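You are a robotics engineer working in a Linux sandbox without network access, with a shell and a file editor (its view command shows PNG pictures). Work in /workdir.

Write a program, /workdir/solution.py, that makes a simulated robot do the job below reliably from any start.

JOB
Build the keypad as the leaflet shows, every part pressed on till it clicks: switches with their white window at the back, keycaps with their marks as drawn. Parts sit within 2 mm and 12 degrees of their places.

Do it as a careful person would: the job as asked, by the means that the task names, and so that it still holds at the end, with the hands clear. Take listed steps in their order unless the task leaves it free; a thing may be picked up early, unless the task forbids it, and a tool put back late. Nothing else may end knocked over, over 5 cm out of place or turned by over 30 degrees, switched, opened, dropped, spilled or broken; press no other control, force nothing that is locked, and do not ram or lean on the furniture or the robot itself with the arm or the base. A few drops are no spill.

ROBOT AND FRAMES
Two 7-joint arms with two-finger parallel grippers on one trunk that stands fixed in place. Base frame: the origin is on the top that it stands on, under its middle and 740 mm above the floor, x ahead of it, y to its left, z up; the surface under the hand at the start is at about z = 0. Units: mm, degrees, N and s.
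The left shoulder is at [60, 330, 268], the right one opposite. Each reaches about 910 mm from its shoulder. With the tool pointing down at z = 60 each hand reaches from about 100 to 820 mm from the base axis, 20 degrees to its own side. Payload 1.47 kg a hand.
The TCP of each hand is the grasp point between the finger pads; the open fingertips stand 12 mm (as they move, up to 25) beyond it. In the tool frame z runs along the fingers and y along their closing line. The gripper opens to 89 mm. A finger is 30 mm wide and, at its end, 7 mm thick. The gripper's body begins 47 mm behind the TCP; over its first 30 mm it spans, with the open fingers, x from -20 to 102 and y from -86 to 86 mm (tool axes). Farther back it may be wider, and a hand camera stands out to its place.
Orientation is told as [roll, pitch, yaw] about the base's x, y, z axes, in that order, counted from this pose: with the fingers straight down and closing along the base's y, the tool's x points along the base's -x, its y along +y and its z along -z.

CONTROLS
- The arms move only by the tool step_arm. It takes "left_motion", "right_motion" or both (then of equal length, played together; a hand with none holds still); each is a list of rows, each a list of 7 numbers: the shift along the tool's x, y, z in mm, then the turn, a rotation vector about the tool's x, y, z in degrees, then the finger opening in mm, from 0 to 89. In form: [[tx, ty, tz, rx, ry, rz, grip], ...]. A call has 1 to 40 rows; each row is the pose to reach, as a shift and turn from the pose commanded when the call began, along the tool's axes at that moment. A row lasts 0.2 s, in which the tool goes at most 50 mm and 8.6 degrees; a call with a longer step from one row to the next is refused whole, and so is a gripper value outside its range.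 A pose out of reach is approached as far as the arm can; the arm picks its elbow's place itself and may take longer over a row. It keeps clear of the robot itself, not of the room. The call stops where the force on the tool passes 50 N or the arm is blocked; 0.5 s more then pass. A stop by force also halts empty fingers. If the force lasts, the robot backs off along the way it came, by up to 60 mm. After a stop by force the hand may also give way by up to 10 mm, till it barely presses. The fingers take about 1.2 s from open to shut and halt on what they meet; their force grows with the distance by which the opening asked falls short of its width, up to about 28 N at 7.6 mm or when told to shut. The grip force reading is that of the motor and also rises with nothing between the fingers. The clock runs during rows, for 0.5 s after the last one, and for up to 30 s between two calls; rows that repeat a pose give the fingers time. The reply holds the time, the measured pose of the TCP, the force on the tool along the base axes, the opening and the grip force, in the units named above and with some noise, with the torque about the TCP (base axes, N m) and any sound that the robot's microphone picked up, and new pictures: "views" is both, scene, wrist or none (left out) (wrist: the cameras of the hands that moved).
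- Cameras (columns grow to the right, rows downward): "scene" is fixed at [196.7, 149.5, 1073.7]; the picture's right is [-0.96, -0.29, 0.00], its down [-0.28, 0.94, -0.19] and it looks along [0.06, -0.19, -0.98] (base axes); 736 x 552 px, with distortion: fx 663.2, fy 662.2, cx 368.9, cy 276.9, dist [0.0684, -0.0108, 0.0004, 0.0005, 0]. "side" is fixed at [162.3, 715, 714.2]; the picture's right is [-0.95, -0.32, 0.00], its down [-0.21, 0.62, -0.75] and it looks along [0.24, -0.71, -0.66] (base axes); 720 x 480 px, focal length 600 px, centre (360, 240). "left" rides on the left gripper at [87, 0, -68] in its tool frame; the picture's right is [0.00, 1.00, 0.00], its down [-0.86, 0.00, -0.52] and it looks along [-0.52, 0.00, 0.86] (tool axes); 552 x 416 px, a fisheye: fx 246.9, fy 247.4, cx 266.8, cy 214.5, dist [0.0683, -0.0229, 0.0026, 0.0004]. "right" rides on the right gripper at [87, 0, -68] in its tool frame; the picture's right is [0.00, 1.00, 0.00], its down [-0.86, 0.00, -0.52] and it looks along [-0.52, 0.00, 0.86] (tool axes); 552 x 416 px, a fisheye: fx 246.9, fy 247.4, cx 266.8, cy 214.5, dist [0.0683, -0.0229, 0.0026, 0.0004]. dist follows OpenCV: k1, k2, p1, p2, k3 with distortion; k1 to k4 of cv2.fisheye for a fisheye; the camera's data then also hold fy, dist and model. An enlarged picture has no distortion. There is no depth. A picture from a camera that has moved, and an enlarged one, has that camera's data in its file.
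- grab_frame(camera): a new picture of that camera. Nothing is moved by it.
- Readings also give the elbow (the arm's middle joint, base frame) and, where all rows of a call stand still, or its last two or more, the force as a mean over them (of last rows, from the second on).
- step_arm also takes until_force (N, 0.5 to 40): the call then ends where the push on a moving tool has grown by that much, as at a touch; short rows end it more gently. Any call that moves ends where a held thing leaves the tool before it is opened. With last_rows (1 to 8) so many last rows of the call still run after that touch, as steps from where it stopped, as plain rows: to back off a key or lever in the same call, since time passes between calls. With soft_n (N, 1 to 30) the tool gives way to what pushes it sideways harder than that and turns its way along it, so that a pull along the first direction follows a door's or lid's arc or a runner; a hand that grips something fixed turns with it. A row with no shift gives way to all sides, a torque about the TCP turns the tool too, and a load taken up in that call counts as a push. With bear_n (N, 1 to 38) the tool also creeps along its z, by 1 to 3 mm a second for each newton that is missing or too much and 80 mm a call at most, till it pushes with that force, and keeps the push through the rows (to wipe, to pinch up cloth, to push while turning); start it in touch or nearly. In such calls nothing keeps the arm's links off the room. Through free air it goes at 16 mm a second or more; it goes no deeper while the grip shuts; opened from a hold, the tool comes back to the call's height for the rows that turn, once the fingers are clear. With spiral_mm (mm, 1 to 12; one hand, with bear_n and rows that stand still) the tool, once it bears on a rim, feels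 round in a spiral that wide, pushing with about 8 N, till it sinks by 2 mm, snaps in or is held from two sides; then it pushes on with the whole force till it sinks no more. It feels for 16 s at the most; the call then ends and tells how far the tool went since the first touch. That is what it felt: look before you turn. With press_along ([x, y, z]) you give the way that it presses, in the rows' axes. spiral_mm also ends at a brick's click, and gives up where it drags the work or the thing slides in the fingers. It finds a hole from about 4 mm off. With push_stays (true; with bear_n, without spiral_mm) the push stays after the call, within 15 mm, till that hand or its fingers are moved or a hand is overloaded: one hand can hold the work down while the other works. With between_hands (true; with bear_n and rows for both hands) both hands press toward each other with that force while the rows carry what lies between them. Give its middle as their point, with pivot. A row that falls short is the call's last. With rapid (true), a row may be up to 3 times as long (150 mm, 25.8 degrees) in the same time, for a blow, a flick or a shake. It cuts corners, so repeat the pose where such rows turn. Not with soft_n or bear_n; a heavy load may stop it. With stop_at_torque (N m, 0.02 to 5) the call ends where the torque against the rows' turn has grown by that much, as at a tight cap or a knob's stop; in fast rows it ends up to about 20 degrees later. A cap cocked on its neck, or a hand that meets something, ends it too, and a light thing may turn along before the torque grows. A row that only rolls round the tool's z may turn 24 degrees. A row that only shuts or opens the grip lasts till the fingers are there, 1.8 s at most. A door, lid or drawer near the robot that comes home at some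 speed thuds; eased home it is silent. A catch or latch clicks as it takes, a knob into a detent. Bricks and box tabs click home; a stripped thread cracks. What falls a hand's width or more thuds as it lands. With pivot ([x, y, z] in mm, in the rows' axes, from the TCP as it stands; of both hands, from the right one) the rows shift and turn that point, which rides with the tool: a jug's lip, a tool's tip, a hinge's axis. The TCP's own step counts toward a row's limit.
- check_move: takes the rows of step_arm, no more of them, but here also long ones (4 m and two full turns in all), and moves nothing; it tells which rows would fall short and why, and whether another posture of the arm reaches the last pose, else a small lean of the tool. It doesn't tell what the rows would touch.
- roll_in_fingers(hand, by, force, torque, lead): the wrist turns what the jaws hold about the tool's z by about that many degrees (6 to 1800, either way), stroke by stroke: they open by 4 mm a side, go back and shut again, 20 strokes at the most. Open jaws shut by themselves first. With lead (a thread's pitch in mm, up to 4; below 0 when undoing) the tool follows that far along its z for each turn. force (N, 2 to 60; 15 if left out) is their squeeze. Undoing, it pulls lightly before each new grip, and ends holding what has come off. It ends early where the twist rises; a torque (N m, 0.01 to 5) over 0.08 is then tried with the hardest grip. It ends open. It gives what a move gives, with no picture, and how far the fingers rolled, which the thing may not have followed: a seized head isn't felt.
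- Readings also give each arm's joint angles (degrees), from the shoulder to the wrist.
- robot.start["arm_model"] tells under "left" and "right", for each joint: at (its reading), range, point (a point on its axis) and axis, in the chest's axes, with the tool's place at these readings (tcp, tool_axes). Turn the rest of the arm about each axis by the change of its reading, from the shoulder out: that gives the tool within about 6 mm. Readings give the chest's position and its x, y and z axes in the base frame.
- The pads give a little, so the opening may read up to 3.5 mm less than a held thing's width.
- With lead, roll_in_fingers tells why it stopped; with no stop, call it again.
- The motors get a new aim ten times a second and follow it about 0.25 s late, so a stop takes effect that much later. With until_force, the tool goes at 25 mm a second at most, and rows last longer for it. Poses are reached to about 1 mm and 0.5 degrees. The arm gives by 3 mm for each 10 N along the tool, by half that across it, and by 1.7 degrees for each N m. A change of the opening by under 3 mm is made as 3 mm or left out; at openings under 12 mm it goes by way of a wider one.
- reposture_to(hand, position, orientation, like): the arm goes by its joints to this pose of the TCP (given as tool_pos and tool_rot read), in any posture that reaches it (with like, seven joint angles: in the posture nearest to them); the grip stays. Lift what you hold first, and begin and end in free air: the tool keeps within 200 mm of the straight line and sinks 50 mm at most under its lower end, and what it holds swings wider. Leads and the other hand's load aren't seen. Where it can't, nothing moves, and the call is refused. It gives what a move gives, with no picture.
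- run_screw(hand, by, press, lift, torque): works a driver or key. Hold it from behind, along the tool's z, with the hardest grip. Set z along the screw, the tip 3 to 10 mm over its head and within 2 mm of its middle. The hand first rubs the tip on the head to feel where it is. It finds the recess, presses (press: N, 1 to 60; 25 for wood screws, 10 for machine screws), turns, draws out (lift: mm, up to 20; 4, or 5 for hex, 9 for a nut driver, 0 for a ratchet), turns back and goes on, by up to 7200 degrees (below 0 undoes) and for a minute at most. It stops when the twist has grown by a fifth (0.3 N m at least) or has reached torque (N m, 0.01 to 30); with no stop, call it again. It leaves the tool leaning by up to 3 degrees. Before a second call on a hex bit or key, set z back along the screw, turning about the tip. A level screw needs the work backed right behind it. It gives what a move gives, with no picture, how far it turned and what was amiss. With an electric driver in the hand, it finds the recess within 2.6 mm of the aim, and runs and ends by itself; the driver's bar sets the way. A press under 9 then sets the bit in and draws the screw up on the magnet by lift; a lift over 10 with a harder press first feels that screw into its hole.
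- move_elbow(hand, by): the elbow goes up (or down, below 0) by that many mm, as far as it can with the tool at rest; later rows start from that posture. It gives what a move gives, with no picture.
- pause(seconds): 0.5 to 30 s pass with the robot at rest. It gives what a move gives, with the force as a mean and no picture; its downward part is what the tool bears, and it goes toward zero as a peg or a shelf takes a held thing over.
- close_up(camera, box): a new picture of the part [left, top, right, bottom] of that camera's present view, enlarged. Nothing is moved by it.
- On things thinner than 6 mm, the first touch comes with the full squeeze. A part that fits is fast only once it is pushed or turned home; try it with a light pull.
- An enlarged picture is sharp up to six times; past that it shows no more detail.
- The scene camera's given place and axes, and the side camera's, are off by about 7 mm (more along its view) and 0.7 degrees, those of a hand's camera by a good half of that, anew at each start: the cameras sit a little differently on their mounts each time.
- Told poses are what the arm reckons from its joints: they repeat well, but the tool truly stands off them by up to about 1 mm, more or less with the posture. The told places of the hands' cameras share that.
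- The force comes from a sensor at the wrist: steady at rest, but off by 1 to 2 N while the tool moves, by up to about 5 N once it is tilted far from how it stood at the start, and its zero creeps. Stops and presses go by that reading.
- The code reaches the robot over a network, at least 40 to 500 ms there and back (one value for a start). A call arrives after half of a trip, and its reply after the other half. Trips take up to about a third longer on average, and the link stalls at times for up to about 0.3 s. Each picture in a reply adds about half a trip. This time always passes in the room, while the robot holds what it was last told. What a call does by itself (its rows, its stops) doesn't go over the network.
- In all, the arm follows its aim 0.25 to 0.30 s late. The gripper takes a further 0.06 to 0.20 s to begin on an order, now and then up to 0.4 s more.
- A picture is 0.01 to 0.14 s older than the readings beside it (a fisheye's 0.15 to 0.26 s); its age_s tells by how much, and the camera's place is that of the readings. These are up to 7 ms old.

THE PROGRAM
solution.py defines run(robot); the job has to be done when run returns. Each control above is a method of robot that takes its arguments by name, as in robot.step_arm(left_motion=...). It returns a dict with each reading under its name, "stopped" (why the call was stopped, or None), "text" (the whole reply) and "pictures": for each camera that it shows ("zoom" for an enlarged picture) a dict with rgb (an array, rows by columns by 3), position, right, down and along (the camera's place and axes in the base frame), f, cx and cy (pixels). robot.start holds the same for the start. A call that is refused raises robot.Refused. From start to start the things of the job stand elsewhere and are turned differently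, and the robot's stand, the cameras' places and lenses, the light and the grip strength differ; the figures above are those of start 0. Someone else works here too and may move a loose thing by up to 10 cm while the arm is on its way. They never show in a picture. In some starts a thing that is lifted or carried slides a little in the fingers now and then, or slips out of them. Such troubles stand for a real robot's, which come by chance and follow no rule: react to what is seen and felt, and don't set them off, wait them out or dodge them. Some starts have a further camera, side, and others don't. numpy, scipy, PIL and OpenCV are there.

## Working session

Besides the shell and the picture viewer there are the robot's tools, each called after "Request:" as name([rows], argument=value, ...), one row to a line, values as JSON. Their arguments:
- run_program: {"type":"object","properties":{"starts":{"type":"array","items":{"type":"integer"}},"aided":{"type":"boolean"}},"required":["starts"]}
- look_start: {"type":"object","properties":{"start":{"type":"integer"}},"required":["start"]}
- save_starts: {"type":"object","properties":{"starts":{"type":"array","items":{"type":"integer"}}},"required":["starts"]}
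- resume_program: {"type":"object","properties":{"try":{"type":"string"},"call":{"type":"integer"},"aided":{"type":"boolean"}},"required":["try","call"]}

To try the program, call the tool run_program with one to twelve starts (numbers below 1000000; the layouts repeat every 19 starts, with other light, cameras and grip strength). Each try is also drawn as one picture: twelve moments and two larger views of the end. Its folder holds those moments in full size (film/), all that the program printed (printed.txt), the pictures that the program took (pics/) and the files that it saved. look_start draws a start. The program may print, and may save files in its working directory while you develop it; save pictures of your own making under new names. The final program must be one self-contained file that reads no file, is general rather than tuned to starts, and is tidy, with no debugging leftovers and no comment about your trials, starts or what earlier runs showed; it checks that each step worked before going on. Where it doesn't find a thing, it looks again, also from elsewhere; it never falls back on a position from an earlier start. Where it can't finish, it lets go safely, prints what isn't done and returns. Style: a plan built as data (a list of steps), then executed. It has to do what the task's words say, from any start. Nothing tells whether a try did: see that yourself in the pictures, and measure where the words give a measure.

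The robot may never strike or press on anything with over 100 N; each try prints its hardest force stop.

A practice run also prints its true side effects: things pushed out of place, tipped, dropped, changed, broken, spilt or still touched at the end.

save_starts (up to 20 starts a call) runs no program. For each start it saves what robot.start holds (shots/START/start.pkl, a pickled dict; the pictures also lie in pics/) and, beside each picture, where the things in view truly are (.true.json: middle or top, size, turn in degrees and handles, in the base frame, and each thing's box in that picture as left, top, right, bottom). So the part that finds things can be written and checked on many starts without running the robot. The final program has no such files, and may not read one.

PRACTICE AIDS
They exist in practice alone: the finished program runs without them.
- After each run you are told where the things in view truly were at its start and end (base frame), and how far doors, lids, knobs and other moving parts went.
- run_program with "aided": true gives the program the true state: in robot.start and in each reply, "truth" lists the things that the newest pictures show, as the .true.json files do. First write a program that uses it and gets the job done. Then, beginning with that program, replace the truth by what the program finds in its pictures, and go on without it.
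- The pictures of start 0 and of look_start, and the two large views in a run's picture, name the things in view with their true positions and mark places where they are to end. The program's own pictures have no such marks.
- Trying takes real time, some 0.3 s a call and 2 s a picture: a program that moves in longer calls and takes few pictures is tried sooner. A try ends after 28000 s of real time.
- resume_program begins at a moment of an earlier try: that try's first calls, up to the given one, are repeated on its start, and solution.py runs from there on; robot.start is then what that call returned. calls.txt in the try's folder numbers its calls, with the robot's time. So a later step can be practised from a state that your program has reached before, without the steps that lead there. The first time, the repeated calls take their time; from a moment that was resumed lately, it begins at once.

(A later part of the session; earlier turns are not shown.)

```bash
cd /workdir; cat src/s1_geometry.py src/s2_shape.py src/s3_models.py
```

```text
import copy
import functools
import itertools
import math
import re
from dataclasses import dataclass

import cv2
import numpy as np
from scipy import ndimage, optimize
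from scipy.spatial.transform import Rotation

# ----------------------------------------------------------------------------------------------
# Poses: 4 x 4 matrices, in mm
# ----------------------------------------------------------------------------------------------

X, Y, Z = np.eye(3)
DOWN = np.diag([-1.0, 1.0, -1.0])  # the tool's axes at roll, pitch and yaw 0
HALF_TURN = np.diag([-1.0, -1.0, 1.0, 1.0])  # about z


def unit(v):
    return v / (np.linalg.norm(v, axis=-1, keepdims=True) + 1e-12)


def turn(axis, degrees=1.0):
    """Rotation matrix of the rotation vector axis * degrees."""
    return cv2.Rodrigues(np.radians(degrees) * np.asarray(axis, float))[0]


def turns(axis, degrees):
    """Rotation matrices for many angles about one axis."""
    return Rotation.from_rotvec(np.outer(degrees, axis), degrees=True).as_matrix()


def frames(first, second):
    """Right-handed axes with x along the first direction and y toward the second."""
    third = unit(np.cross(first, second))
    return np.stack([unit(first), np.cross(third, unit(first)), third], -1)


def turn_of(R):
    """Rotation vector of a matrix, in degrees."""
    return Rotation.from_matrix(R).as_rotvec(degrees=True)


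def pose(R=np.eye(3), p=(0, 0, 0)):
    T = np.eye(4)
    T[:3, :3], T[:3, 3] = R, p
    return T


def flat_pose(x, y, z, yaw=0.0):
    return pose(turn(Z, yaw), (x, y, z))


def inv(T):
    return pose(T[:3, :3].T, -T[:3, :3].T @ T[:3, 3])


def apply(T, points):
    return np.asarray(points, float) @ T[:3, :3].T + T[:3, 3]


def shifted(T, by):
    return pose(T[:3, :3], T[:3, 3] + by)


def twisted(T, twist):
    """T shifted by twist[:3] and turned by twist[3:] degrees, along its own axes."""
    return T @ pose(turn(twist[3:]), twist[:3])


def twist_between(A, B):
    D = inv(A) @ B
    return np.r_[D[:3, 3], turn_of(D[:3, :3])]


def apart(A, B):
    """Distance and angle between two poses."""
    cos = (np.trace(A[:3, :3].T @ B[:3, :3]) - 1) / 2
    return np.linalg.norm(A[:3, 3] - B[:3, 3]), math.degrees(math.acos(np.clip(cos, -1, 1)))


def yaw_of(T):
    return math.degrees(math.atan2(T[1, 0], T[0, 0]))


def tilt_of(T):
    return math.degrees(math.acos(np.clip(T[2, 2], -1, 1)))
from s1_geometry import *

# ----------------------------------------------------------------------------------------------
# Shapes: convex solids and flat prints on them
# ----------------------------------------------------------------------------------------------


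def rect(w, d, z, r=0.0, at=(0, 0), steps=4):
    """Outline of a rectangle at height z, its corners rounded by r."""
    points = []
    for k, (sx, sy) in enumerate([(1, 1), (-1, 1), (-1, -1), (1, -1)]):
        for a in np.radians(90 * k + np.linspace(0, 90, steps if r else 1)):
            points.append([at[0] + sx * (w / 2 - r) + r * math.cos(a),
                           at[1] + sy * (d / 2 - r) + r * math.sin(a), z])
    return np.array(points)


def circle(r, z, at=(0, 0), n=16, phase=0.0):
    a = np.radians(phase + np.arange(n) * 360 / n)
    return np.c_[at[0] + r * np.cos(a), at[1] + r * np.sin(a), np.full(n, z)]


def outline(z, *points):
    return np.c_[np.array(points, float), np.full(len(points), z)]


def face_normal(polygon):
    centred = polygon - polygon.mean(0)
    return unit(np.cross(centred, np.roll(centred, -1, 0)).sum(0))


class Solid:
    """A convex body through a stack of outlines, from the bottom up."""

    def __init__(self, colour, *rings):
        self.colour, self.rings = colour, np.array(rings)
        n = self.rings.shape[1]
        self.faces = [np.array([low[i], low[(i + 1) % n], high[(i + 1) % n], high[i]])
                      for low, high in zip(rings, rings[1:]) for i in range(n)]
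        self.faces += [rings[0][::-1], rings[-1]]
        self.normals = np.array([face_normal(f) for f in self.faces])
        self.offsets = np.array([f[0] @ m for f, m in zip(self.faces, self.normals)])
        self.corners = self.rings.reshape(-1, 3)

    def edges(self):
        """Each edge's ends and the normals of the two faces that meet there."""
        k, n = self.rings.shape[:2]
        side = self.normals[:-2].reshape(k - 1, n, 3)
        for j, i in itertools.product(range(k), range(n)):
            below = side[j - 1, i] if j else self.normals[-2]
            above = side[j, i] if j < k - 1 else self.normals[-1]
            yield self.rings[j, i], self.rings[j, (i + 1) % n], below, above
            if j < k - 1:
                yield self.rings[j, i], self.rings[j + 1, i], side[j, i - 1], side[j, i]

    def crossing(self, points, rays, skin=0.0):
        """How far along each ray the body begins and ends; it begins after its end where the ray misses."""
        rate = rays @ self.normals.T
        rate[np.abs(rate) < 1e-9] = 1e-9
        t = (self.offsets - skin - points @ self.normals.T) / rate
        return np.where(rate < 0, t, -np.inf).max(-1), np.where(rate > 0, t, np.inf).min(-1)


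def block(colour, w, d, z0, z1, r=0.0, at=(0, 0)):
    return Solid(colour, rect(w, d, z0, r, at), rect(w, d, z1, r, at))


class Print:
    """A flat patch on a face; sign is +1 where it is lighter than the face and -1 where darker."""

    def __init__(self, colour, polygon, sign=0):
        self.colour, self.polygon, self.sign = colour, polygon, sign
        self.normal = face_normal(polygon)

    def edges(self):
        for a, b in zip(self.polygon, np.roll(self.polygon, -1, 0)):
            yield a, b, self.normal, self.normal


class Shape:
    """A thing's looks, sampled along its edges. Details are small solids that hide nothing."""

    def __init__(self, solids, prints=(), details=(), spacing=0.8):
        self.solids, self.prints, self.details = list(solids), list(prints), list(details)
        self.corners = np.vstack([s.corners for s in self.solids + self.details])
        self.centre = (self.corners.min(0) + self.corners.max(0)) / 2
        self.radius = np.linalg.norm(self.corners - self.centre, axis=1).max()
        rows = []
        for item in self.solids + self.details + self.prints:
            printed = isinstance(item, Print)
            weight = min(1.0, 3 / len(self.details)) if item in self.details else 1.0
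            for a, b, n1, n2 in item.edges():
                length = np.linalg.norm(b - a)
                count = max(1, round(length / spacing))
                crease = printed or n1 @ n2 < 0.8
                for t in (np.arange(count) + 0.5) / count:
                    rows.append(np.r_[a + t * (b - a), (b - a) / length, n1, n2, weight * length / count,
                                      crease, item.sign if printed else 0])
        rows = np.array(rows)
        self.points, self.along, self.normal1, self.normal2 = np.hsplit(rows[:, :12], 4)
        self.length, self.crease, self.sign = rows[:, 12], rows[:, 13] > 0, rows[:, 14]

    def spots(self):
        """Points strewn evenly over the surface, one to a square mm, with their normals and colours."""
        corners, normals, colours = [], [], []
        for solid in self.solids + self.details:
            for face, normal in zip(solid.faces, solid.normals):
                corners += [face[[0, k, k + 1]] for k in range(1, len(face) - 1)]
                normals += [normal] * (len(face) - 2)
                colours += [solid.colour] * (len(face) - 2)
        a, b, c = np.moveaxis(corners, 1, 0)
        areas = np.cumsum(np.linalg.norm(np.cross(b - a, c - a), axis=1) / 2)
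        count = np.arange(int(areas[-1]))
        which = np.searchsorted(areas, count)
        u, v = np.sqrt(count * 0.7548777 % 1)[:, None], (count * 0.5698403 % 1)[:, None]
        points = (1 - u) * a[which] + u * ((1 - v) * b[which] + v * c[which])
        normals, colours = np.array(normals)[which], np.array(colours, "U8")[which]
        for item in self.prints:
            inside = [cv2.pointPolygonTest(np.float32(item.polygon[:, :2]), p, False) > 0 for p in points[:, :2].tolist()]
            colours[inside & (np.abs(points[:, 2] - item.polygon[0, 2]) < 0.5) & (normals @ item.normal > 0.9)] = item.colour
        return points, normals, colours

    def spots_seen_from(self, eye, every=1):
        """Indices of the spots that show from there, and how squarely each faces it."""
        points, normals, _ = self.spots
        facing = (unit(eye - points) * normals).sum(1)
        index = np.flatnonzero(facing > 0.1)[::every]
        index = index[~self.hides(points[index], eye)]
        return index, facing[index]

    def hides(self, points, eye):
        """Which points are hidden from the eye, all in the shape's own frame."""
        hidden = np.zeros(len(points), bool)
        rays = unit(eye - points)
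        for solid in self.solids:
            begins, ends = solid.crossing(points, rays, 0.06)
            hidden |= ends > np.maximum(begins, 0)
        return hidden

    def edges_seen_from(self, eye):
        """Indices of the edge samples that show from there: outlines and sharp creases."""
        rays = unit(eye - self.points)
        front1, front2 = (rays * self.normal1).sum(1), (rays * self.normal2).sum(1)
        showing = ((front1 > 0) != (front2 > 0)) | (self.crease & (np.minimum(front1, front2) > 0.15))
        index = np.flatnonzero(showing & (np.abs((rays * self.along).sum(1)) < 0.95))
        return index[~self.hides(self.points[index], eye)]
from s2_shape import *

# ----------------------------------------------------------------------------------------------
# The kit. Each part's frame is level with the case's once it is fitted: x right, y back, z up.
# ----------------------------------------------------------------------------------------------

MAT_TOP = 8.0
PLATE_TOP = MAT_TOP + 22.0
KEY_PLACES = [(-32 + 19.05 * column, y) for y in (2.0, -40.9) for column in (-1, 0, 1)]
SHAFT_PLACES = [(24.0, -34.0), (54.0, -34.0)]


def case_shape():
    solids = [block("steel", 149.3, 127.2, -20.1, 0, 5.9)]
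    prints = [Print("black", rect(14.5, 14.5, 0, at=at), -1) for at in KEY_PLACES]
    prints += [Print("black", circle(2.4, 0.35, (68 * a, 57 * b), 12), -1) for a in (-1, 1) for b in (-1, 1)]
    for length, at in (33.0, (40, 22.38)), (33.0, (40, 37.62)), (12.7, (-32, 49)):
        solids.append(block("black", length, 4.75, 0, 8.65, at=at))
    for at in (-49, 39), (-15, 39):
        solids.append(Solid("white", circle(2, 0, at, 10), circle(2, 11.2, at, 10)))
    for at in SHAFT_PLACES:
        solids.append(Solid("steel", circle(3.03, 0, at), circle(3.03, 12.1, at), circle(2.17, 13.1, at)))
        solids.append(Solid("steel", circle(6, 0, at, 6, 30), circle(6, 2.3, at, 6, 30)))
    return Shape(solids, prints, spacing=1.5)


def switch_shape():
    solids = [Solid("pale", rect(11.6, 11.6, -5, 0.85), rect(13.6, 13.6, -3.5, 0.85), rect(13.6, 13.6, 0, 0.85)),
              block("black", 15.6, 15.6, 0, 1, 0.9),
              Solid("black", rect(14.64, 14.64, 1, 0.95), rect(13.8, 13.8, 6, 0.95), rect(12.8, 12.8, 6.6, 0.65)),
              Solid("pale", circle(1.22, -8, n=12), circle(1.94, -7, n=12), circle(1.94, -5, n=12)),
              block("red", 4.05, 1.28, 6.6, 10.3), block("red", 1.28, 4.05, 6.6, 10.3)]
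    prints = [Print("red", rect(6.9, 5.1, 6.8)), Print("white", rect(8.1, 2.5, 6.7, at=(0, 4.8)), 1)]
    pins = [block("gold", 1.27, 0.48, -8, -5, at=at) for at in ((3.8, -2.5), (-2.5, -5))]
    return Shape(solids, prints, pins)


def controller_shape():
    chip = circle(5, 1.6, (-3, 0), 4)
    solids = [block("purple", 32.8, 17.8, 0, 1.6), block("steel", 6.8, 8.6, 1.6, 4.5, 1, (14, 0)),
              Solid("black", chip, chip + Z), block("steel", 3.1, 5, 1.6, 2.55, at=(-12, 0))]
    solids += [block("black", 30.4, 2.52, -2.3, 0, at=(0, y)) for y in (-7.62, 7.62)]
    pins = [block("gold", 0.7, 0.7, -8, -2.3, at=((k - 5.5) * 2.54, y)) for y in (-7.62, 7.62) for k in range(12)]
    return Shape(solids, details=pins)


def display_shape():
    solids = [block("blue", 39.9, 15.9, 0, 1.6), block("black", 33.85, 10.8, 1.6, 5, at=(0, -2.5)),
              block("black", 10.1, 2.5, -2.35, 0, at=(0, 5.05))]
    pins = [block("gold", 0.72, 0.72, -8, -2.35, at=((k - 1.5) * 2.54, 5.05)) for k in range(4)]
    return Shape(solids, details=pins)


def knob_shape():
    body = Solid("gold", *[circle(r, z, n=24) for r, z in ((10, 0), (10, 14.9), (9, 16))])
    return Shape([body], [Print("gold", circle(3.15, 0)[::-1])])


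def cap_shape(colour, ink, marks):
    body = Solid(colour, rect(18.1, 18.1, 0, 0.9), rect(15.9, 15.9, 9.6, 1.8), rect(14.8, 14.8, 10, 2))
    socket = Print(colour, rect(5.4, 5.4, 0)[::-1])
    return Shape([body], [socket] + [Print(ink, mark + Z * 0.25, 1 if ink == "white" else -1) for mark in marks])


def power_mark():
    arc = np.radians(np.linspace(127, 413, 15))
    ring = [(r * math.cos(a), r * math.sin(a) - 0.3) for r, way in ((4.55, arc), (3.2, arc[::-1])) for a in way]
    return [outline(10, *ring), rect(1.4, 5.1, 10, at=(0, 2.45))]


CASE = case_shape()
MAT = Shape([block("mat", 300, 640, -MAT_TOP, 0, 12)], [Print("yellow", rect(17, 100, 0, at=(-138, 0)))], spacing=5)
HOLDER = Shape([block("white", 112, 144, -10, 0)], spacing=2,
               prints=[Print("black", rect(14.3, 14.3, 0, at=(x, y)), -1) for x in (-35, 35) for y in (-50, 0, 50)])
FOAM = Shape([block("black", 50, 144, -7, 0), block("black", 5, 30, 0, 2.5, at=(-4, -39.5))], spacing=2)
FIXTURES = {MAT: MAT_TOP, HOLDER: MAT_TOP + 10, FOAM: MAT_TOP + 7}  # with the heights of their tops
SHAPES = {
    "switch": switch_shape(),
    "controller": controller_shape(),
    "display": display_shape(),
    "knob": knob_shape(),
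    "red cap": cap_shape("red", "white", power_mark()),
    "white cap": cap_shape("white", "black", [outline(10, (0, 3.65), (-4.3, -3.4), (4.3, -3.4))]),
    "blue cap": cap_shape("blue", "white", [rect(7.8, 1.7, 10, at=(0, y)) for y in (-2.83, 0, 2.83)]),
    "yellow cap": cap_shape("yellow", "black", [outline(
        10, (-4.85, 0), (-0.25, -4.1), (-0.25, -1.5), (4.55, -1.5), (4.55, 1.5), (-0.25, 1.5), (-0.25, 4.1))]),
    "grey cap": cap_shape("grey", "white", [outline(10, (0, -3.65), (4.3, 3.4), (-4.3, 3.4))]),
    "green cap": cap_shape("green", "white", [outline(
        10, (-4.7, -0.8), (-1.5, -4), (-0.5, -4), (5, 2.9), (3.75, 3.9), (-1, -2.1), (-3.6, 0.35))]),
}


# A finger's pad, plate and back: width, corner radius, inner and outer face, distance from the tip.
FINGER = (29.0, 2.8, 0, 1.97, 1.38), (31.7, 4.3, 1.97, 6.85, 0), (16.8, 0, 6.85, 13.5, 12.3)


def fingertip(opening):
    """How far the fingertips stand beyond the TCP."""
    return np.interp(opening, [0, 12, 20, 30, 40, 60, 89], [24.5, 25.3, 25.4, 25.2, 24.2, 21.4, 12.4])


def finger_solids(opening):
    """Pad, plate and back of each finger, in the tool frame."""
    tip, solids = fingertip(opening), []
    for side, (width, r, inner, outer, short) in itertools.product((-1, 1), FINGER):
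        ring = rect(width, 60, 0, r, (0, tip - short - 30))[:, [0, 2, 1]]
        faces = sorted(side * (opening / 2 + np.array([inner, outer])), reverse=True)
        solids.append(Solid("black", *[ring + Y * y for y in faces]))
    return solids


def hand_shape(opening):
    """What of its own hand a camera sees. Only the fingers' ends count as edges."""
    knuckles = [block("black", 34, 45, -50, fingertip(opening) - 40, at=(0, s * (opening / 2 + 22))) for s in (-1, 1)]
    shape = Shape(finger_solids(opening), spacing=1.2)
    shape.length[shape.points[:, 2] < fingertip(opening) - 30] = 0
    shape.solids += knuckles + [block("white", 50, 108, -100, -46)]
    return shape
```

```bash
cd /workdir; cat src/s4_view.py src/s5_find.py
```

```text
from s2_shape import *

# ----------------------------------------------------------------------------------------------
# Pictures, and fitting a shape's edges to them
# ----------------------------------------------------------------------------------------------


# Each colour as seen against the mat: the logs of red/green, blue/green and brightness, and its
# spread in saturation, hue and brightness.
COLOURS = {
    "mat": (0.0, -0.01, 0.0, 0.045, 0.025, 0.18), "table": (-0.37, 0.02, -0.42, 0.05, 0.045, 0.25),
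    "cloth": (0.44, -0.49, -0.55, 0.15, 0.06, 0.35), "white": (-0.06, 0.13, 0.35, 0.07, 0.04, 0.27),
    "pale": (-0.03, 0.07, 0.0, 0.09, 0.04, 0.4), "steel": (-0.07, 0.18, 0.05, 0.08, 0.04, 0.4),
    "grey": (-0.05, 0.12, -0.28, 0.07, 0.035, 0.3), "black": (-0.03, 0.12, -0.95, 0.1, 0.05, 0.35),
    "red": (0.9, -0.01, -0.5, 0.24, 0.09, 0.35), "blue": (-0.44, 0.66, -0.3, 0.15, 0.06, 0.35),
    "green": (-0.8, -0.4, -0.53, 0.14, 0.1, 0.35), "yellow": (0.1, -1.2, -0.08, 0.27, 0.06, 0.35),
    "gold": (0.17, -0.62, -0.36, 0.18, 0.05, 0.4), "purple": (0.27, 0.72, -0.27, 0.26, 0.08, 0.3),
}
HUES = list(COLOURS)


def tones(image):
    image = image + 0.07
    return np.log(np.stack([image[..., 0] / image[..., 1], image[..., 2] / image[..., 1], image.mean(-1)], -1))


def likeness(image):
    """How like each of the colours a balanced picture's pixels are; the likeliest gets 1."""
    table = np.array(list(COLOURS.values()), np.float32)
    outward = unit(table[:, :2] - np.float32([-0.1, 0.27]))
    u, v, w = np.moveaxis(tones(image)[..., None, :] - table[:, :3], -1, 0)
    far = (((u * outward[:, 0] + v * outward[:, 1]) / table[:, 3]) ** 2
           + ((v * outward[:, 0] - u * outward[:, 1]) / table[:, 4]) ** 2 + (w / table[:, 5]) ** 2)
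    likely = (1 + far / 5) ** -4 / table[:, 3:].prod(1)
    return np.sqrt(likely / likely.max(-1, keepdims=True))


class View:
    """An enlarged picture of a hand's camera. The lens tells where that camera sits on the tool."""

    def __init__(self, picture, tool, lens, blockers=()):
        self.rgb, self.f = picture["rgb"], picture["f"]
        self.middle = np.array([picture["cx"], picture["cy"]]) - 0.5
        self.tool, self.lens = tool, lens
        self.blockers = list(blockers)  # (shape, pose) of what may stand in the way
        self.floor = 0.12 * np.percentile(self.rgb[::4, ::4], 90) + 4
        self.blurred = {}

    @property
    def camera(self):
        return self.tool @ self.lens.mount

    def pixels(self, points):
        q = apply(inv(self.camera), points)
        return q[..., :2] / np.maximum(q[..., 2:], 1.0) * self.f + self.middle

    def rays(self, pixels):
        flat = (np.asarray(pixels, float) - self.middle) / self.f
        return np.concatenate([flat, np.ones_like(flat[..., :1])], -1) @ self.camera[:3, :3].T

    def on_level(self, pixels, z):
        """Where the rays through these pixels meet the level z."""
        rays, eye = self.rays(pixels), self.camera[:3, 3]
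        return eye + rays * ((z - eye[2]) / np.minimum(rays[..., 2:], -1e-3))

    def inside(self, pixels, margin=0):
        size = np.array(self.rgb.shape[1::-1]) - 1
        return ((pixels >= margin) & (pixels <= size - margin)).all(-1)

    def clear(self, points):
        """Which of these points no blocker hides."""
        free = np.ones(len(points), bool)
        for shape, T in self.blockers:
            back = inv(T)
            free &= ~shape.hides(apply(back, points), apply(back, self.camera[:3, 3]))
        return free

    def light(self):
        """The colour that the mat has, or would have, in this picture."""
        u, v, w = tones(self.smoothed(1.5)[0][::6, ::6] / self.lens.mat_colour).reshape(-1, 3).T
        levels = np.r_[w[(np.hypot(u, v) < 0.06) & (w > -0.7)], w[np.hypot(u + 0.38, v - 0.02) < 0.1] + 0.42]
        return np.float32(self.lens.mat_colour * (math.exp(np.median(levels)) if len(levels) > 300 else 1.0))

    def smoothed(self, blur):
        """The picture blurred by about that many pixels."""
        blur = round(max(1.0, blur) * 2) / 2
        if blur not in self.blurred:
            self.blurred[blur] = cv2.GaussianBlur(self.rgb.astype(np.float32), (0, 0), blur)
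        return self.blurred[blur], blur


def sample(image, pixels):
    pixels = pixels.astype(np.float32)
    return cv2.remap(image, pixels[..., 0], pixels[..., 1], cv2.INTER_LINEAR, borderMode=cv2.BORDER_REPLICATE)


def edges_showing(view, shape, T):
    index = shape.edges_seen_from(apply(inv(T), view.camera[:3, 3]))
    index = index[view.inside(view.pixels(apply(T, shape.points[index])), 6)]
    return index[view.clear(apply(T, shape.points[index]))]


def match_edges(view, shape, T, index, reach):
    """Looks for an edge of the picture within about reach mm of each edge sample.

    Gives, in the camera's frame, the normal of the plane through each edge found, its strength
    from 0 to 1 and how far off the sample it lies (mm)."""
    if not len(index):
        return np.zeros((0, 3)), np.zeros(0), np.zeros(0)
    local = inv(view.camera) @ T
    q, along = apply(local, shape.points[index]), shape.along[index] @ local[:3, :3].T
    flat = q[:, :2] / q[:, 2:]
    tangent = unit(along[:, :2] - flat * along[:, 2:])
    normal = np.c_[tangent[:, 1], -tangent[:, 0]]
    scale = view.f / np.median(q[:, 2])
    image, blur = view.smoothed(max(0.12, reach / 5) * scale)
    step = 0.7 * blur
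    count = math.ceil(max(2.2 * reach * scale / step, 2)) + 2
    offsets = np.arange(-count, count + 1) * step
    line = (flat * view.f + view.middle)[:, None] + offsets[:, None] * normal[:, None]
    aside = 1.5 * blur * tangent[:, None]
    profile = (sample(image, line - aside) + sample(image, line) + sample(image, line + aside)) / 3
    change = profile[:, 2:] - profile[:, :-2]
    slope = np.sqrt((change ** 2).mean(2))
    slope[change.sum(2) * shape.sign[index, None] < 0] = 0
    left, mid, right = slope[:, :-2], slope[:, 1:-1], slope[:, 2:]
    contrast = mid / (profile[:, 2:-2].mean(2) + view.floor)
    strength = np.where((mid >= left) & (mid > right), contrast ** 2 / (contrast ** 2 + 0.035 ** 2), 0)
    offsets = offsets[2:-2]
    best = (strength * contrast ** 0.3 * np.exp(-0.5 * (offsets / (reach * scale)) ** 2)).argmax(1)
    pick = np.arange(len(index)), best
    bend = np.minimum(left[pick] - 2 * mid[pick] + right[pick], -1e-9)
    found = offsets[best] + step * np.clip(0.5 * (left[pick] - right[pick]) / bend, -0.5, 0.5)
    planes = unit(np.c_[normal, -(flat * normal).sum(1) - found / view.f])
    return planes, strength[pick], (planes * q).sum(1)


def edge_equations(view, shape, T, index, reach):
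    """Weighted misfits of the edges, and how they change with a twist of the thing and of the camera."""
    planes, strength, off = match_edges(view, shape, T, index, reach)
    weight = np.sqrt(strength * shape.length[index]) / (1 + (off / (0.8 * reach)) ** 2)
    local = inv(view.camera) @ T
    points, own = shape.points[index], planes @ local[:3, :3]
    by_thing = np.c_[own, np.radians(np.cross(points, own))]
    by_camera = -np.c_[planes, np.radians(np.cross(apply(local, points), planes))]
    return weight * off, weight[:, None] * by_thing, weight[:, None] * by_camera


def fit_pose(views, shape, T, reaches=(1.2, 0.9, 0.6, 0.4, 0.3, 0.2, 0.2), prior=None, spread=None):
    """Moves the shape until its edges lie on those of the views.

    With a prior, each of the six coordinates is also drawn toward it, as firmly as spread says."""
    for k, reach in enumerate(reaches):
        if k % 3 == 0:
            showing = [edges_showing(view, shape, T) for view in views]
        normal, pull = np.diag([0.5, 0.5, 0.5, 0.01, 0.01, 0.01]), np.zeros(6)
        for view, index in zip(views, showing):
            off, by_thing, _ = edge_equations(view, shape, T, index, reach)
            normal, pull = normal + by_thing.T @ by_thing, pull - by_thing.T @ off
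        if prior is not None:
            firmness = (0.4 / np.asarray(spread, float)) ** 2
            normal, pull = normal + np.diag(firmness), pull + firmness * twist_between(T, prior)
        T = twisted(T, np.linalg.solve(normal, pull))
    return T


def edge_support(views, shape, T, reach=0.3):
    """The share of the shape's visible edge length that the views bear out."""
    found = expected = 0.0
    for view in views:
        index = edges_showing(view, shape, T)
        _, strength, off = match_edges(view, shape, T, index, reach)
        found += (shape.length[index] * strength * np.exp(-0.5 * (off / reach) ** 2)).sum()
        expected += shape.length[index].sum()
    return found / (expected + 10)
from s3_models import *
from s4_view import *

# ----------------------------------------------------------------------------------------------
# Finding large flat things
# ----------------------------------------------------------------------------------------------


class Chart:
    """A grid over the bench; its rows run along x and its columns along y."""

    def __init__(self, x, y, cell):
        self.corner, self.cell = np.array([x[0], y[0]], float), cell
        self.xy = np.stack(np.meshgrid(np.arange(*x, cell), np.arange(*y, cell), indexing="ij"), -1)

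    def picture(self, view, z):
        """The view laid flat on the level z, and where it shows that level."""
        points = np.dstack([self.xy, np.full(self.xy.shape[:2], z)])
        pixels = view.pixels(points)
        showing = view.inside(pixels, 2)
        few = points[::4, ::4]
        hidden = ~view.clear(few.reshape(-1, 3)).reshape(few.shape[:2])
        hidden = ndimage.binary_dilation(hidden, np.ones((3, 3)), 2).repeat(4, 0).repeat(4, 1)
        scale = view.f / abs(view.camera[2, 3] - z)
        image = sample(view.smoothed(0.4 * self.cell * scale)[0], pixels)
        return image, showing & ~hidden[:showing.shape[0], :showing.shape[1]]


def edge_field(image, floor, keen=0.06):
    """Each pixel's edge strength from 0 to 1, times the cosine and sine of twice its gradient's direction."""
    across, down = cv2.Sobel(image, cv2.CV_32F, 1, 0) / 8, cv2.Sobel(image, cv2.CV_32F, 0, 1) / 8
    power = (across ** 2 + down ** 2).mean(2)
    field = np.dstack([(across ** 2 - down ** 2).mean(2), 2 * (across * down).mean(2)])
    return field / (power + (keen * (image.mean(2) + floor)) ** 2)[..., None]


def search_level(views, shape, z, chart, yaws=range(0, 360, 4)):
    """The level pose at height z in which the shape's top outlines best lie on the views' edges."""
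    total, count = 0.0, 0.3
    for view in views:
        image, showing = chart.picture(view, z)
        showing = ndimage.binary_erosion(showing, iterations=2)[..., None]
        total, count = total + edge_field(image, view.floor) * showing, count + showing
    field = cv2.GaussianBlur(np.float32(total / count), (0, 0), 0.8)
    index = shape.edges_seen_from(Z * 1e4)
    index = index[np.abs(shape.points[index, 2]) < 10]
    half = math.ceil(np.linalg.norm(shape.points[index, :2], axis=1).max() / chart.cell) + 1
    field, best = np.pad(field, ((half, half), (half, half), (0, 0))), (-np.inf, None)
    for yaw in yaws:
        points, along = shape.points[index] @ turn(Z, yaw).T, shape.along[index] @ turn(Z, yaw).T
        twice = 2 * np.arctan2(along[:, 1], -along[:, 0])
        stencil = np.zeros((2 * half + 1, 2 * half + 1, 2), np.float32)
        np.add.at(stencil, tuple(np.rint(points[:, :2] / chart.cell + half).astype(int).T),
                  np.c_[np.cos(twice), np.sin(twice)] * shape.length[index, None])
        scores = cv2.matchTemplate(field, stencil, cv2.TM_CCORR)
        if scores.max() > best[0]:
            best = scores.max(), flat_pose(*chart.xy.reshape(-1, 2)[scores.argmax()], z, yaw)
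    return best[1]


WIDE = (4.0, 3.0, 2.5, 2.0, 1.5, 1.0, 0.8, 0.6, 0.5, 0.4, 0.3)  # reaches for fitting from a rough pose


def chart_round(T, half, cell):
    return Chart(*[(v - half, v + half) for v in T[:2, 3]], cell)


def best_fit(views, shape, starts, reaches, spread):
    """The best supported of the fits from several starting poses, and its support."""
    fits = [fit_pose(views, shape, T, reaches, T, spread) for T in starts]
    supports = [edge_support(views, shape, T, 0.4) for T in fits]
    return fits[int(np.argmax(supports))], max(supports)


def calibrate(lens, finger_view, views, case):
    """Puts the lens where the open fingers and all these views of the case agree.

    Gives the case's pose and the misfit left, in mm."""
    tool, (hand, _) = finger_view.tool, finger_view.blockers[0]
    starts = [tool @ pose(p=p) for p in itertools.product((-6, 0, 6), repeat=3)]
    T, _ = best_fit([finger_view], hand, starts, WIDE[:7], (9, 9, 9, 0.1, 0.1, 0.1))
    T, support = best_fit([finger_view], hand, [T], WIDE[5:], (9, 9, 9, 0.2, 0.2, 0.5))
    if support < 0.5:
        return case, math.inf
    tips = np.array([(12, y, 8) for y in (-48, 48)])
    tips_seen = apply(inv(finger_view.camera) @ T, tips)
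    lens.mount[:3, 3] += (tips - apply(lens.mount, tips_seen)).mean(0)
    marks, seen = np.vstack([rect(140, 120, 0), rect(40, 40, 60)]), []
    for view in views:
        T = search_level([view], CASE, PLATE_TOP, chart_round(case, 125, 1.5), yaw_of(case) + np.arange(-6, 7, 2))
        T = fit_pose([view], CASE, T, WIDE[2:7], T, (9, 9, 1, 0.05, 0.05, 3))
        T = fit_pose([view], CASE, T, WIDE[6:])
        if edge_support([view], CASE, T, 0.5) > 0.6:
            seen.append((view.tool, apply(inv(view.camera) @ T, marks)))
    if len(seen) < 3:
        return case, math.inf

    def misfits(twists):
        mount, wanted = twisted(lens.mount, twists[:6]), apply(twisted(case, twists[6:]), marks)
        return np.r_[np.ravel([apply(tool @ mount, points) - wanted for tool, points in seen]),
                     8 * (apply(mount, tips_seen) - tips).ravel()]

    result = optimize.least_squares(misfits, np.zeros(12), loss="soft_l1", f_scale=0.5)
    lens.mount = twisted(lens.mount, result.x[:6])
    return twisted(case, result.x[6:]), float(np.sqrt(np.mean(result.fun ** 2)))


def mat_colour(views, case):
    """The colour of the mat round the case, as a camera shows it."""
    ring, seen = apply(case, rect(185, 165, MAT_TOP - PLATE_TOP, 70, steps=12)), []
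    for view in views:
        pixels = view.pixels(ring)
        seen += list(sample(view.smoothed(2)[0], pixels[None])[0][view.inside(pixels, 3) & view.clear(ring)] + 1)
    seen = np.array(seen)
    return np.median(seen / seen[:, 1:2], 0) * np.median(seen[:, 1])


# ----------------------------------------------------------------------------------------------
# Recognising a small part, however it lies
# ----------------------------------------------------------------------------------------------

CELL, SLACK, STAGE = 1.25, 8, 30  # mm to a pixel of the search; pixels searched and kept each way
FINE = (1.2, 0.9, 0.7, 0.5, 0.3, 0.2)  # reaches for fitting a part
KEY_COLOUR = {"switch": "black", "controller": "purple", "display": "blue", "knob": "gold",
              **{kind: kind.split()[0] for kind in SHAPES if kind.endswith("cap")}}


def sphere(count):
    """Directions spread evenly, the first straight up."""
    z, angle = np.linspace(1, -1, count), np.arange(count) * math.pi * (3 - math.sqrt(5))
    return np.c_[np.sqrt(1 - z ** 2) * np.cos(angle), np.sqrt(1 - z ** 2) * np.sin(angle), z]


SIDES = sphere(160)
ATTITUDES = (turns(Z, np.arange(0, 360, 15.0))[:, None]
             @ np.swapaxes(frames(sphere(240), X + 0.01 * Y), 1, 2)[:, [1, 2, 0]]).reshape(-1, 3, 3)


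def spread_over(index, weights, count):
    """So many of the indices, each as often as its weight says."""
    total = np.cumsum(weights)
    return index[np.searchsorted(total, (np.arange(count) + 0.5) / count * total[-1])]


@functools.lru_cache(maxsize=None)
def aspects(kind):
    """For each of SIDES: edge points and their directions, surface spots and their colours, and the area seen."""
    shape, rows = SHAPES[kind], []
    for side in SIDES:
        edges = shape.edges_seen_from(side * 1e4)
        edges = spread_over(edges, shape.length[edges], 48)
        spots, facing = shape.spots_seen_from(side * 1e4, 3)
        spots = spread_over(spots, facing, 40)
        rows.append((shape.points[edges] - shape.centre, shape.along[edges], shape.spots[0][spots] - shape.centre,
                     [HUES.index(colour) for colour in shape.spots[2][spots]], facing.sum()))
    return [np.array(column) for column in zip(*rows)]


class Stage:
    """What a view shows round a point, seen squarely: maps of 8 edge directions and of all colours."""

    def __init__(self, view, point):
        self.axes = frames(view.camera[:3, 3] - point, view.camera[:3, 0])
        grid = np.moveaxis(np.mgrid[-2 * STAGE:2 * STAGE + 1, -2 * STAGE:2 * STAGE + 1], 0, -1) * CELL / 2
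        pixels = view.pixels(point + grid @ self.axes[:, 1:].T)
        image = sample(view.smoothed(0.3 * np.linalg.norm(pixels[1, 0] - pixels[0, 0]) / CELL * 2)[0], pixels)
        field, twice = edge_field(image, view.floor, 0.035), np.arange(8) * math.pi / 4
        edges = np.maximum(field @ np.float32([np.cos(twice), np.sin(twice)]), 0) ** 2
        edges = cv2.GaussianBlur(cv2.dilate(edges, np.ones((3, 3))), (0, 0), 1.2)
        self.colours = likeness(image / view.light)
        self.near = np.linalg.norm(grid, axis=-1) < 18
        maps = np.dstack([edges, cv2.blur(self.colours, (3, 3))]) * view.inside(pixels)[..., None]
        self.maps = np.moveaxis(np.uint8(255 * maps[::2, ::2]), -1, 0)

    def area_of(self, colour):
        return (self.colours[self.near, HUES.index(colour)] > 0.6).sum() * (CELL / 2) ** 2

    def scores(self, kind, attitudes):
        """For each attitude, how well the part fits at each shift across the view."""
        edges, along, spots, colours, area = aspects(kind)
        own = np.swapaxes(attitudes, 1, 2) @ self.axes
        side, flat = (own[:, :, 0] @ SIDES.T).argmax(1), own[:, :, 1:]
        tangent = along[side] @ flat
        direction = np.rint(np.arctan2(tangent[..., 1], -tangent[..., 0]) * -8 / math.pi).astype(int) % 8
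        windows = np.lib.stride_tricks.sliding_window_view(self.maps, (2 * SLACK + 1,) * 2, (1, 2))
        means = []
        for points, layers in (edges[side], -direction % 8), (spots[side], 8 + colours[side]):
            at = np.clip(np.rint(points @ flat / CELL).astype(int) + STAGE - SLACK, 0, 2 * (STAGE - SLACK))
            total = np.zeros((len(attitudes), 2 * SLACK + 1, 2 * SLACK + 1), np.uint16)
            for k in range(points.shape[1]):
                total += windows[layers[:, k], at[:, k, 0], at[:, k, 1]]
            means.append(total / np.float32(255 * points.shape[1]))
        return means[0] + (means[1] - 0.3) * np.float32(area[side] / area.max())[:, None, None] ** 0.5


def rough_poses(stages, point, kind, count):
    """The best few poses of a part near that point, with their scores."""
    scores = [stage.scores(kind, ATTITUDES) for stage in stages]
    good = np.argsort(-sum(s.max((1, 2)) for s in scores))[:500]
    shifts = np.mgrid[-7:8, -7:8, -7:8].reshape(3, -1).T * 1.4
    total = 0.0
    for stage, score in zip(stages, scores):
        at = np.rint(shifts @ stage.axes[:, 1:] / CELL).astype(int) + SLACK
        total = total + np.pad(score[good], ((0, 0), (1, 1), (1, 1)))[(slice(None), *np.clip(at + 1, 0, 2 * SLACK + 2).T)]
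    found, shape = [], SHAPES[kind]
    for k in np.argsort(-total.max(1)):
        R = ATTITUDES[good[k]]
        T = pose(R, point + shifts[total[k].argmax()] - R @ shape.centre)
        if all(min(apart(T @ S, other)[1] for S in symmetries(kind)) > 22 for _, other in found):
            found.append((total[k].max() / len(stages), T))
            if len(found) == count:
                break
    return found


def symmetries(kind):
    """Turns that leave a part's body as it is, though not its marks."""
    step = {"knob": 15, "controller": 180, "display": 180}.get(kind, 90)
    return [pose(turn(Z, angle)) for angle in range(0, 360, step)]


def colour_support(views, shape, T):
    """How much of the shape's visible surface has the colour that it should have."""
    found = expected = 0.0
    for view in views:
        index, facing = shape.spots_seen_from(apply(inv(T), view.camera[:3, 3]))
        points = apply(T, shape.spots[0][index])
        facing = facing * view.inside(view.pixels(points)) * view.clear(points)
        like = likeness(sample(view.smoothed(1.5)[0], view.pixels(points)[None])[0] / view.light)
        found += facing @ like[np.arange(len(index)), [HUES.index(colour) for colour in shape.spots[2][index]]]
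        expected += facing.sum()
    return found / (expected + 5)


def merit(views, kind, T):
    return 0.7 * edge_support(views, SHAPES[kind], T) + 0.3 * colour_support(views, SHAPES[kind], T)


def polished(views, kind, T, rounds=2):
    """The best fit near that pose, also trying from a little way off, with its merit."""
    shape = SHAPES[kind]
    middle = pose(p=shape.centre)
    best = max(((merit(views, kind, T), T) for T in (T, fit_pose(views, shape, T, FINE))), key=lambda fit: fit[0])
    for _ in range(rounds):
        before, T = best
        for nudge in np.vstack([np.diag([2, 2, 2, 9, 9, 6]), -np.diag([2, 2, 2, 9, 9, 6])]):
            tried = fit_pose(views, shape, twisted(T @ middle, nudge) @ inv(middle), FINE)
            if apart(tried, best[1])[0] + apart(tried, best[1])[1] / 5 > 0.4:
                best = max(best, (merit(views, kind, tried), tried), key=lambda fit: fit[0])
        if best[0] < before + 0.01:
            break
    return best


def right_way_round(views, kind, T):
    """Of the poses that the body allows, the one in which the marks fit best, and by how much."""
    others = [pose(turn(X, 180), 2 * SHAPES[kind].centre)] if kind == "knob" else symmetries(kind)[1:]
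    choices = [fit_pose(views, SHAPES[kind], T @ S, FINE[3:]) for S in [pose(), *others]]
    merits = np.array([merit(views, kind, T) + 0.02 * T[2, 2] for T in choices])
    return choices[merits.argmax()], np.diff(np.sort(merits))[-1]


def reconciled(views, shape, T):
    """The views, each shifted by the little that the arm's reckoning is off, so that all show the shape at T."""
    views = [copy.copy(view) for view in views]
    for view in views:
        alone = fit_pose([view], shape, T, FINE, T, (1, 1, 1, 0.05, 0.05, 0.05))
        view.tool = shifted(view.tool, T[:3, 3] - alone[:3, 3])
    return views


def recognise(views, point, kinds=tuple(SHAPES)):
    """Which part lies at about that point, and how: its merit, kind and pose, and how sure its marks make that."""
    best = 0.0, None, None, 0.0
    for _ in range(2):
        stages = [Stage(view, point) for view in views]
        likely = [kind for kind in kinds if np.mean([stage.area_of(KEY_COLOUR[kind]) for stage in stages]) > 45]
        rough = [(score, kind, T) for kind in likely for score, T in rough_poses(stages, point, kind, 6)]
        rough = sorted(rough, key=lambda fit: -fit[0])[:9]
        fits = [(kind, fit_pose(views, SHAPES[kind], T, (1.5, 1.2, 0.9, 0.7, 0.5, 0.3))) for _, kind, T in rough]
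        fits = [(kind, right_way_round(views, kind, T)[0])
                for kind, T in sorted(fits, key=lambda fit: -merit(views, *fit))[:3]]
        if not fits:
            break
        kind, T = max(fits, key=lambda fit: merit(views, *fit))
        T = polished(views, kind, T)[1]
        agreeing = reconciled(views, SHAPES[kind], T)
        T, sureness = right_way_round(agreeing, kind, polished(agreeing, kind, T, 1)[1])
        best = max(best, (merit(agreeing, kind, T), kind, T, sureness), key=lambda fit: fit[0])
        point, before = apply(T, SHAPES[kind].centre), point
        if np.abs(point - before).max() < 7:
            break
    return best
```

```bash
cd /workdir; cp -r src bak/src_ctx5; cat dev/x4.py; cat dev/x4.json; cat dev/lg; cat dev/ed.py; cat dev/t_grip.py; ls runs
```

```text
import pickle, glob, json, sys
np.set_printoptions(suppress=True, linewidth=250, precision=2)
def run(robot):
    import os
    n=int(os.getcwd().split('start')[-1]); cfg=json.load(open('/workdir/dev/x4.json'))
    m=pickle.load(open(f'/workdir/runs/017_start{n}/meta.pkl','rb'))[cfg['k']-1]
    class R:
        Refused=robot.Refused; start=pickle.load(open(f'/workdir/shots/{n}/start.pkl','rb'))
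        def __getattr__(s,k): return getattr(robot,k)
    B=Builder(R()); r=robot.pause(seconds=0.5)
    for a in B.arms: a.read(r); a.aim=a.tool
    arm=[a for a in B.arms if a.side==m['side']][0]; arm.lens.mount=m['mount']; arm.lens.mat_colour=m['mat']; arm.opening=0.0; arm.width=arm.gap
    arm.held=Part(*m['held']); B.bench.case=m['case']; step=[s for s in PLAN if s.kind==arm.held.kind][0]
    B.measure_case([arm.look(B.bench.case[:3,3],80,[(arm.held.shape,arm.tool@arm.held.pose)])])
    seat=B.bench.case@pose(p=step.place)
    def rel(): return twist_between(seat,arm.tool@arm.held.pose)
    goal=seat@pose(p=(*cfg['off'],step.mouth+1))@inv(arm.held.pose); arm.move(goal); arm.settle(goal); print(rel(),arm.force)
    for opt in cfg['opts']:
        r=robot.step_arm(**{arm.side+'_motion':[[0,0,0,0,0,0,0]]*opt.pop('rows',3)},press_along=(-seat[:3,2]@arm.tool[:3,:3]).tolist(),**opt); arm.took(r,arm.tool)
        print(r['time_s'],[l for l in r['text'].splitlines() if not re.match(r'(left|right)[_ ]|time_s|chest',l)]); print(rel(),arm.force)
        B.measure_held(arm); print(rel())
    B.let_go(arm); B.look_at_seat(step,arm)
{"k":171,"off":[0.7,0.8],"opts":[{"bear_n":14,"soft_n":1,"rows":8},{"bear_n":18,"rows":3}]}
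#!/bin/sh
# usage: lg run pattern [from] [to]
awk -v a=${3:-0} -v b=${4:-99999} '$1>=a && $1<=b' /workdir/runs/$1/log.txt | grep -v "None \[\"[a-z]* joints allow[^\"]*\"\]$" | grep -E "$2" | sed -e 's/np.float64//g' -e 's/  */ /g' -e 's/\[ /[/g' -e 's/ \]/]/g' | cut -c1-${W:-170}
def sub(f,a,b,n=1):
    f='/workdir/src/'+f; t=open(f).read(); assert t.count(a)==1 or (n>1 and t.count(a)>=1),(f,t.count(a),a); open(f,'w').write(t.replace(a,b,n))
from data import *
from s8_grips import *
from multiprocessing import Pool
import os
class Fake:
    Refused=Exception
    def __init__(s,lay): s.start=pickle.load(open(f'/workdir/shots/{lay}/start.pkl','rb'))
SEATS=[('switch',(*k,0)) for k in KEY_PLACES]+[('display',(-32,44,11.2)),('controller',(40,30,11))]+[(c+' cap',(*k,6.8)) for c,k in zip('red white blue yellow grey green'.split(),KEY_PLACES)]+[('knob',(*k,2.5)) for k in SHAFT_PLACES]
def bench_of(r):
    f=f'/workdir/dev/bench_{r[-2:]}.pkl'; n=int(r.split('start')[-1]); B=Bench()
    if not os.path.exists(f):
        t,l,V,C=loadc(r); S=[v for v in V if v.tag[0]=='survey']; B.case=C; B.find_fixtures(S); B.measure_room(S)
        pickle.dump((C,list(B.fixtures.values()),B.cloths,B.right,B.left,B.far),open(f,'wb'))
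    B.case,fx,B.cloths,B.right,B.left,B.far=pickle.load(open(f,'rb')); B.fixtures=dict(zip(FIXTURES,fx))
    B.loose=[Part(x[2],x[5]) for x in pickle.load(open('/workdir/dev/rec.pkl','rb')) if x[0]==n]
    rb=Fake(n%19); L,R=Arm(rb,'left',B),Arm(rb,'right',B); L.other,R.other=R,L; L.joints=R.joints=REST
    return n,B,(L,R)
def desc(g):
    h=g.hold; tip=apply(h,(0,0,fingertip(g.width))); T=g.part.pose@h
    return f"{g.arm.side[0]} c{g.cost:.1f} w{g.width:.1f} tip{tip.round(1)} lean{math.degrees(math.acos(-h[2,2])):.0f} ax{'xy'[int(abs(h[1,1])>.7)]} tool{math.degrees(math.acos(-T[2,2])):.0f} J3,5={g.joints[2]:.0f},{g.joints[4]:.0f}"
def job(r):
    cv2.setNumThreads(1); n,B,arms=bench_of(r); o=f'== {n} layout {n%19}\n'
    for kind,at in SEATS:
        seats=[B.case@pose(p=at)@S for S in (symmetries(kind)[::6] if kind=='knob' else [pose()])]; P=[p for p in B.loose if p.kind==kind]; t0=time.time()
        if P:
            g=plan_pick(B,arms,P,seats)
            if g is None: o+=f'{kind} NO PLAN {[(p.centre.round(),round(tilt_of(p.pose))) for p in P]}\n'; B.loose.remove(P[0])
            else:
                B.loose.remove(g.part); a=g.arm; a.held=Part(kind,inv(g.hold)); a.gap=g.width; s=''
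                if -g.hold[2,2]<.93 or not plan_placing(a,seats):
                    if plan_placing(a,standing_places(B,kind,3)): s=' -> SETDOWN'
                    else:
                        h=plan_handover(B,a,seats); s=' -> HAND '+(desc(h[2])+f' giver z{h[0][:3,2].round(1)} J3,5={h[1][2]:.0f},{h[1][4]:.0f}' if h else 'NONE')
                if s or tilt_of(g.part.pose)>5 or g.cost>7 or len(sys.argv)>1: o+=f'{kind[:7]} {g.part.centre[:2].round()} t{tilt_of(g.part.pose):.0f} {desc(g)}{s} {time.time()-t0:.0f}s\n'
                a.held=None; a.gap=89
        B.fitted.append(Part(kind,pose(p=at)))
    return o
if __name__=='__main__':
    R=[r for r in RUNS if len(sys.argv)<2 or r[-2:] in sys.argv[1:]]
    with Pool(2) as p:
        for o in p.imap(job,R): print(o,end='')
002_start10
003_start17
004_start17
005_start36
006_start36
007_start36
008_start1
008_start12
008_start7
009_start36
010_start36
011_start36
012_start36
013_start37
014_start39
014_start42
014_start46
015_start57
015_start58
015_start59
015_start61
015_start62
015_start63
015_start64
015_start65
015_start69
015_start73
016_start10
016_start17
017_start10
017_start11
017_start17
017_start3
018_start3
019_start3
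020_start3
```

```bash
cd /workdir; grep -n -B6 -A4 "refused" runs/017_start*/log.txt | sed -e 's/  */ /g' | cut -c1-220 | head -30; echo; dev/lg 017_start17 'display|room|Trouble' | tail -22; grep -h "left the tool" runs/017_start*/log.txt | cut -c1-260 | head -3
```

```text
runs/017_start17/log.txt-497-156 singles [ 0.73 -0.39 -1.7 ] [ 0.53 -0.01 -0.28] [-0.27 -0.32 0.33] [-0.65 -0. 0.71]
runs/017_start17/log.txt-498-156 shut [ 0.04 0.26 0.18 -0.15 -0.06 0.01] 14.4 14.3 [1.32 0.12 0.06]
runs/017_start17/log.txt-499-156 REPLY left 864 None ["left joints allow a turn about the tool's z of: [320.0, -100.0]"]
runs/017_start17/log.txt-500-156 REPLY left 865 None ["left joints allow a turn about the tool's z of: [320.0, -100.0]"]
runs/017_start17/log.txt-501-156 REPLY left 866 None ["left joints allow a turn about the tool's z of: [310.0, -90.0]"]
runs/017_start17/log.txt-502-157 held 14.4 [-0.12 0.12 0.03] [-0.33 0.06 -0.24] 0.79 [0.79, 0.76, 0.64]
runs/017_start17/log.txt:503:157 Trouble: the right arm was refused its way: it found no way there; nothing moved.
runs/017_start17/log.txt:504:157 A view is left out: the right arm was refused its way: it found no way there; nothing moved.
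runs/017_start17/log.txt-505-157 REPLY right 882 None ["right joints allow a turn about the tool's z of: [20.0, -360.0]"]
runs/017_start17/log.txt-506-158 REPLY right 884 None ["right joints allow a turn about the tool's z of: [10.0, -360.0]"]
runs/017_start17/log.txt-507-159 REPLY right 893 None ["right joints allow a turn about the tool's z of: [350.0, -10.0]"]
runs/017_start17/log.txt-508-160 REPLY left 902 None ["left joints allow a turn about the tool's z of: [220.0, -220.0]"]

136 Trouble: the switch isn't between the fingers.
146 room -634.5 556.5 532.5 3 [((0.96), 388.0, 268.0), ((0.93), 291.0, -327.0), ((0.93), 429.0, -360.0), ((0.92), 423.0, -278.0), ((0.92), 489.0, 87.0), ((0.92), 498.0, 8
157 Trouble: the right arm was refused its way: it found no way there; nothing moved.
166 room -633.0 556.5 532.5 3 [((0.96), 388.0, 268.0), ((0.93), 428.0, -360.0), ((0.92), 424.0, -276.0), ((0.92), 486.0, 88.0), ((0.91), 500.0, 84.0), ((0.87), 291.0, -32
172 ==== step display (-32.0, 44.0, 11.2)
172 Trouble: no display can be gripped.
182 room -637.5 556.5 532.5 3 [((0.96), 388.0, 268.0), ((0.94), 291.0, -327.0), ((0.94), 430.0, -360.0), ((0.93), 476.0, -158.0), ((0.92), 424.0, -278.0), ((0.91), 488.0,
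182 ==== step display (-32.0, 44.0, 11.2)
182 Trouble: no display can be gripped.
192 room -634.5 556.5 532.5 3 [((0.97), 390.0, 270.0), ((0.94), 291.0, -327.0), ((0.94), 429.0, -360.0), ((0.92), 423.0, -278.0), ((0.92), 488.0, 88.0), ((0.9), 474.0, -1
192 ==== step display (-32.0, 44.0, 11.2)
192 Trouble: no display can be gripped.
202 room -636.0 556.5 532.5 3 [((0.96), 388.0, 268.0), ((0.94), 291.0, -327.0), ((0.93), 429.0, -360.0), ((0.92), 423.0, -278.0), ((0.92), 474.0, -159.0), ((0.91), 486.0,
202 ==== step display (-32.0, 44.0, 11.2)
202 Trouble: no display can be gripped.
212 room -636.0 555.0 532.5 3 [((0.96), 390.0, 270.0), ((0.93), 291.0, -327.0), ((0.93), 429.0, -360.0), ((0.92), 423.0, -278.0), ((0.92), 498.0, 84.0), ((0.91), 474.0, -
212 ==== step display (-32.0, 44.0, 11.2)
212 Trouble: no display can be gripped.
222 room -634.5 556.5 532.5 3 [((0.96), 388.0, 268.0), ((0.94), 291.0, -327.0), ((0.94), 429.0, -360.0), ((0.92), 423.0, -278.0), ((0.92), 489.0, 87.0), ((0.91), 500.0, 8
222 ==== step display (-32.0, 44.0, 11.2)
222 Trouble: no display can be gripped.
222 Not done: the display at -32, 44 mm from the case's middle.
134 REPLY right 811 stopped (right hand): the held thing left the tool; the commanded pose is now the measured one ['stopped (right hand): the held thing left the tool; the commanded pose is now the measured one']
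134 Trouble: the right arm was stopped on its way: stopped (right hand): the held thing left the tool; the commanded pose is now the measured one.
123 REPLY left 712 stopped (left hand): the held thing left the tool; the commanded pose is now the measured one ['stopped (left hand): the held thing left the tool; the commanded pose is now the measured one']
```

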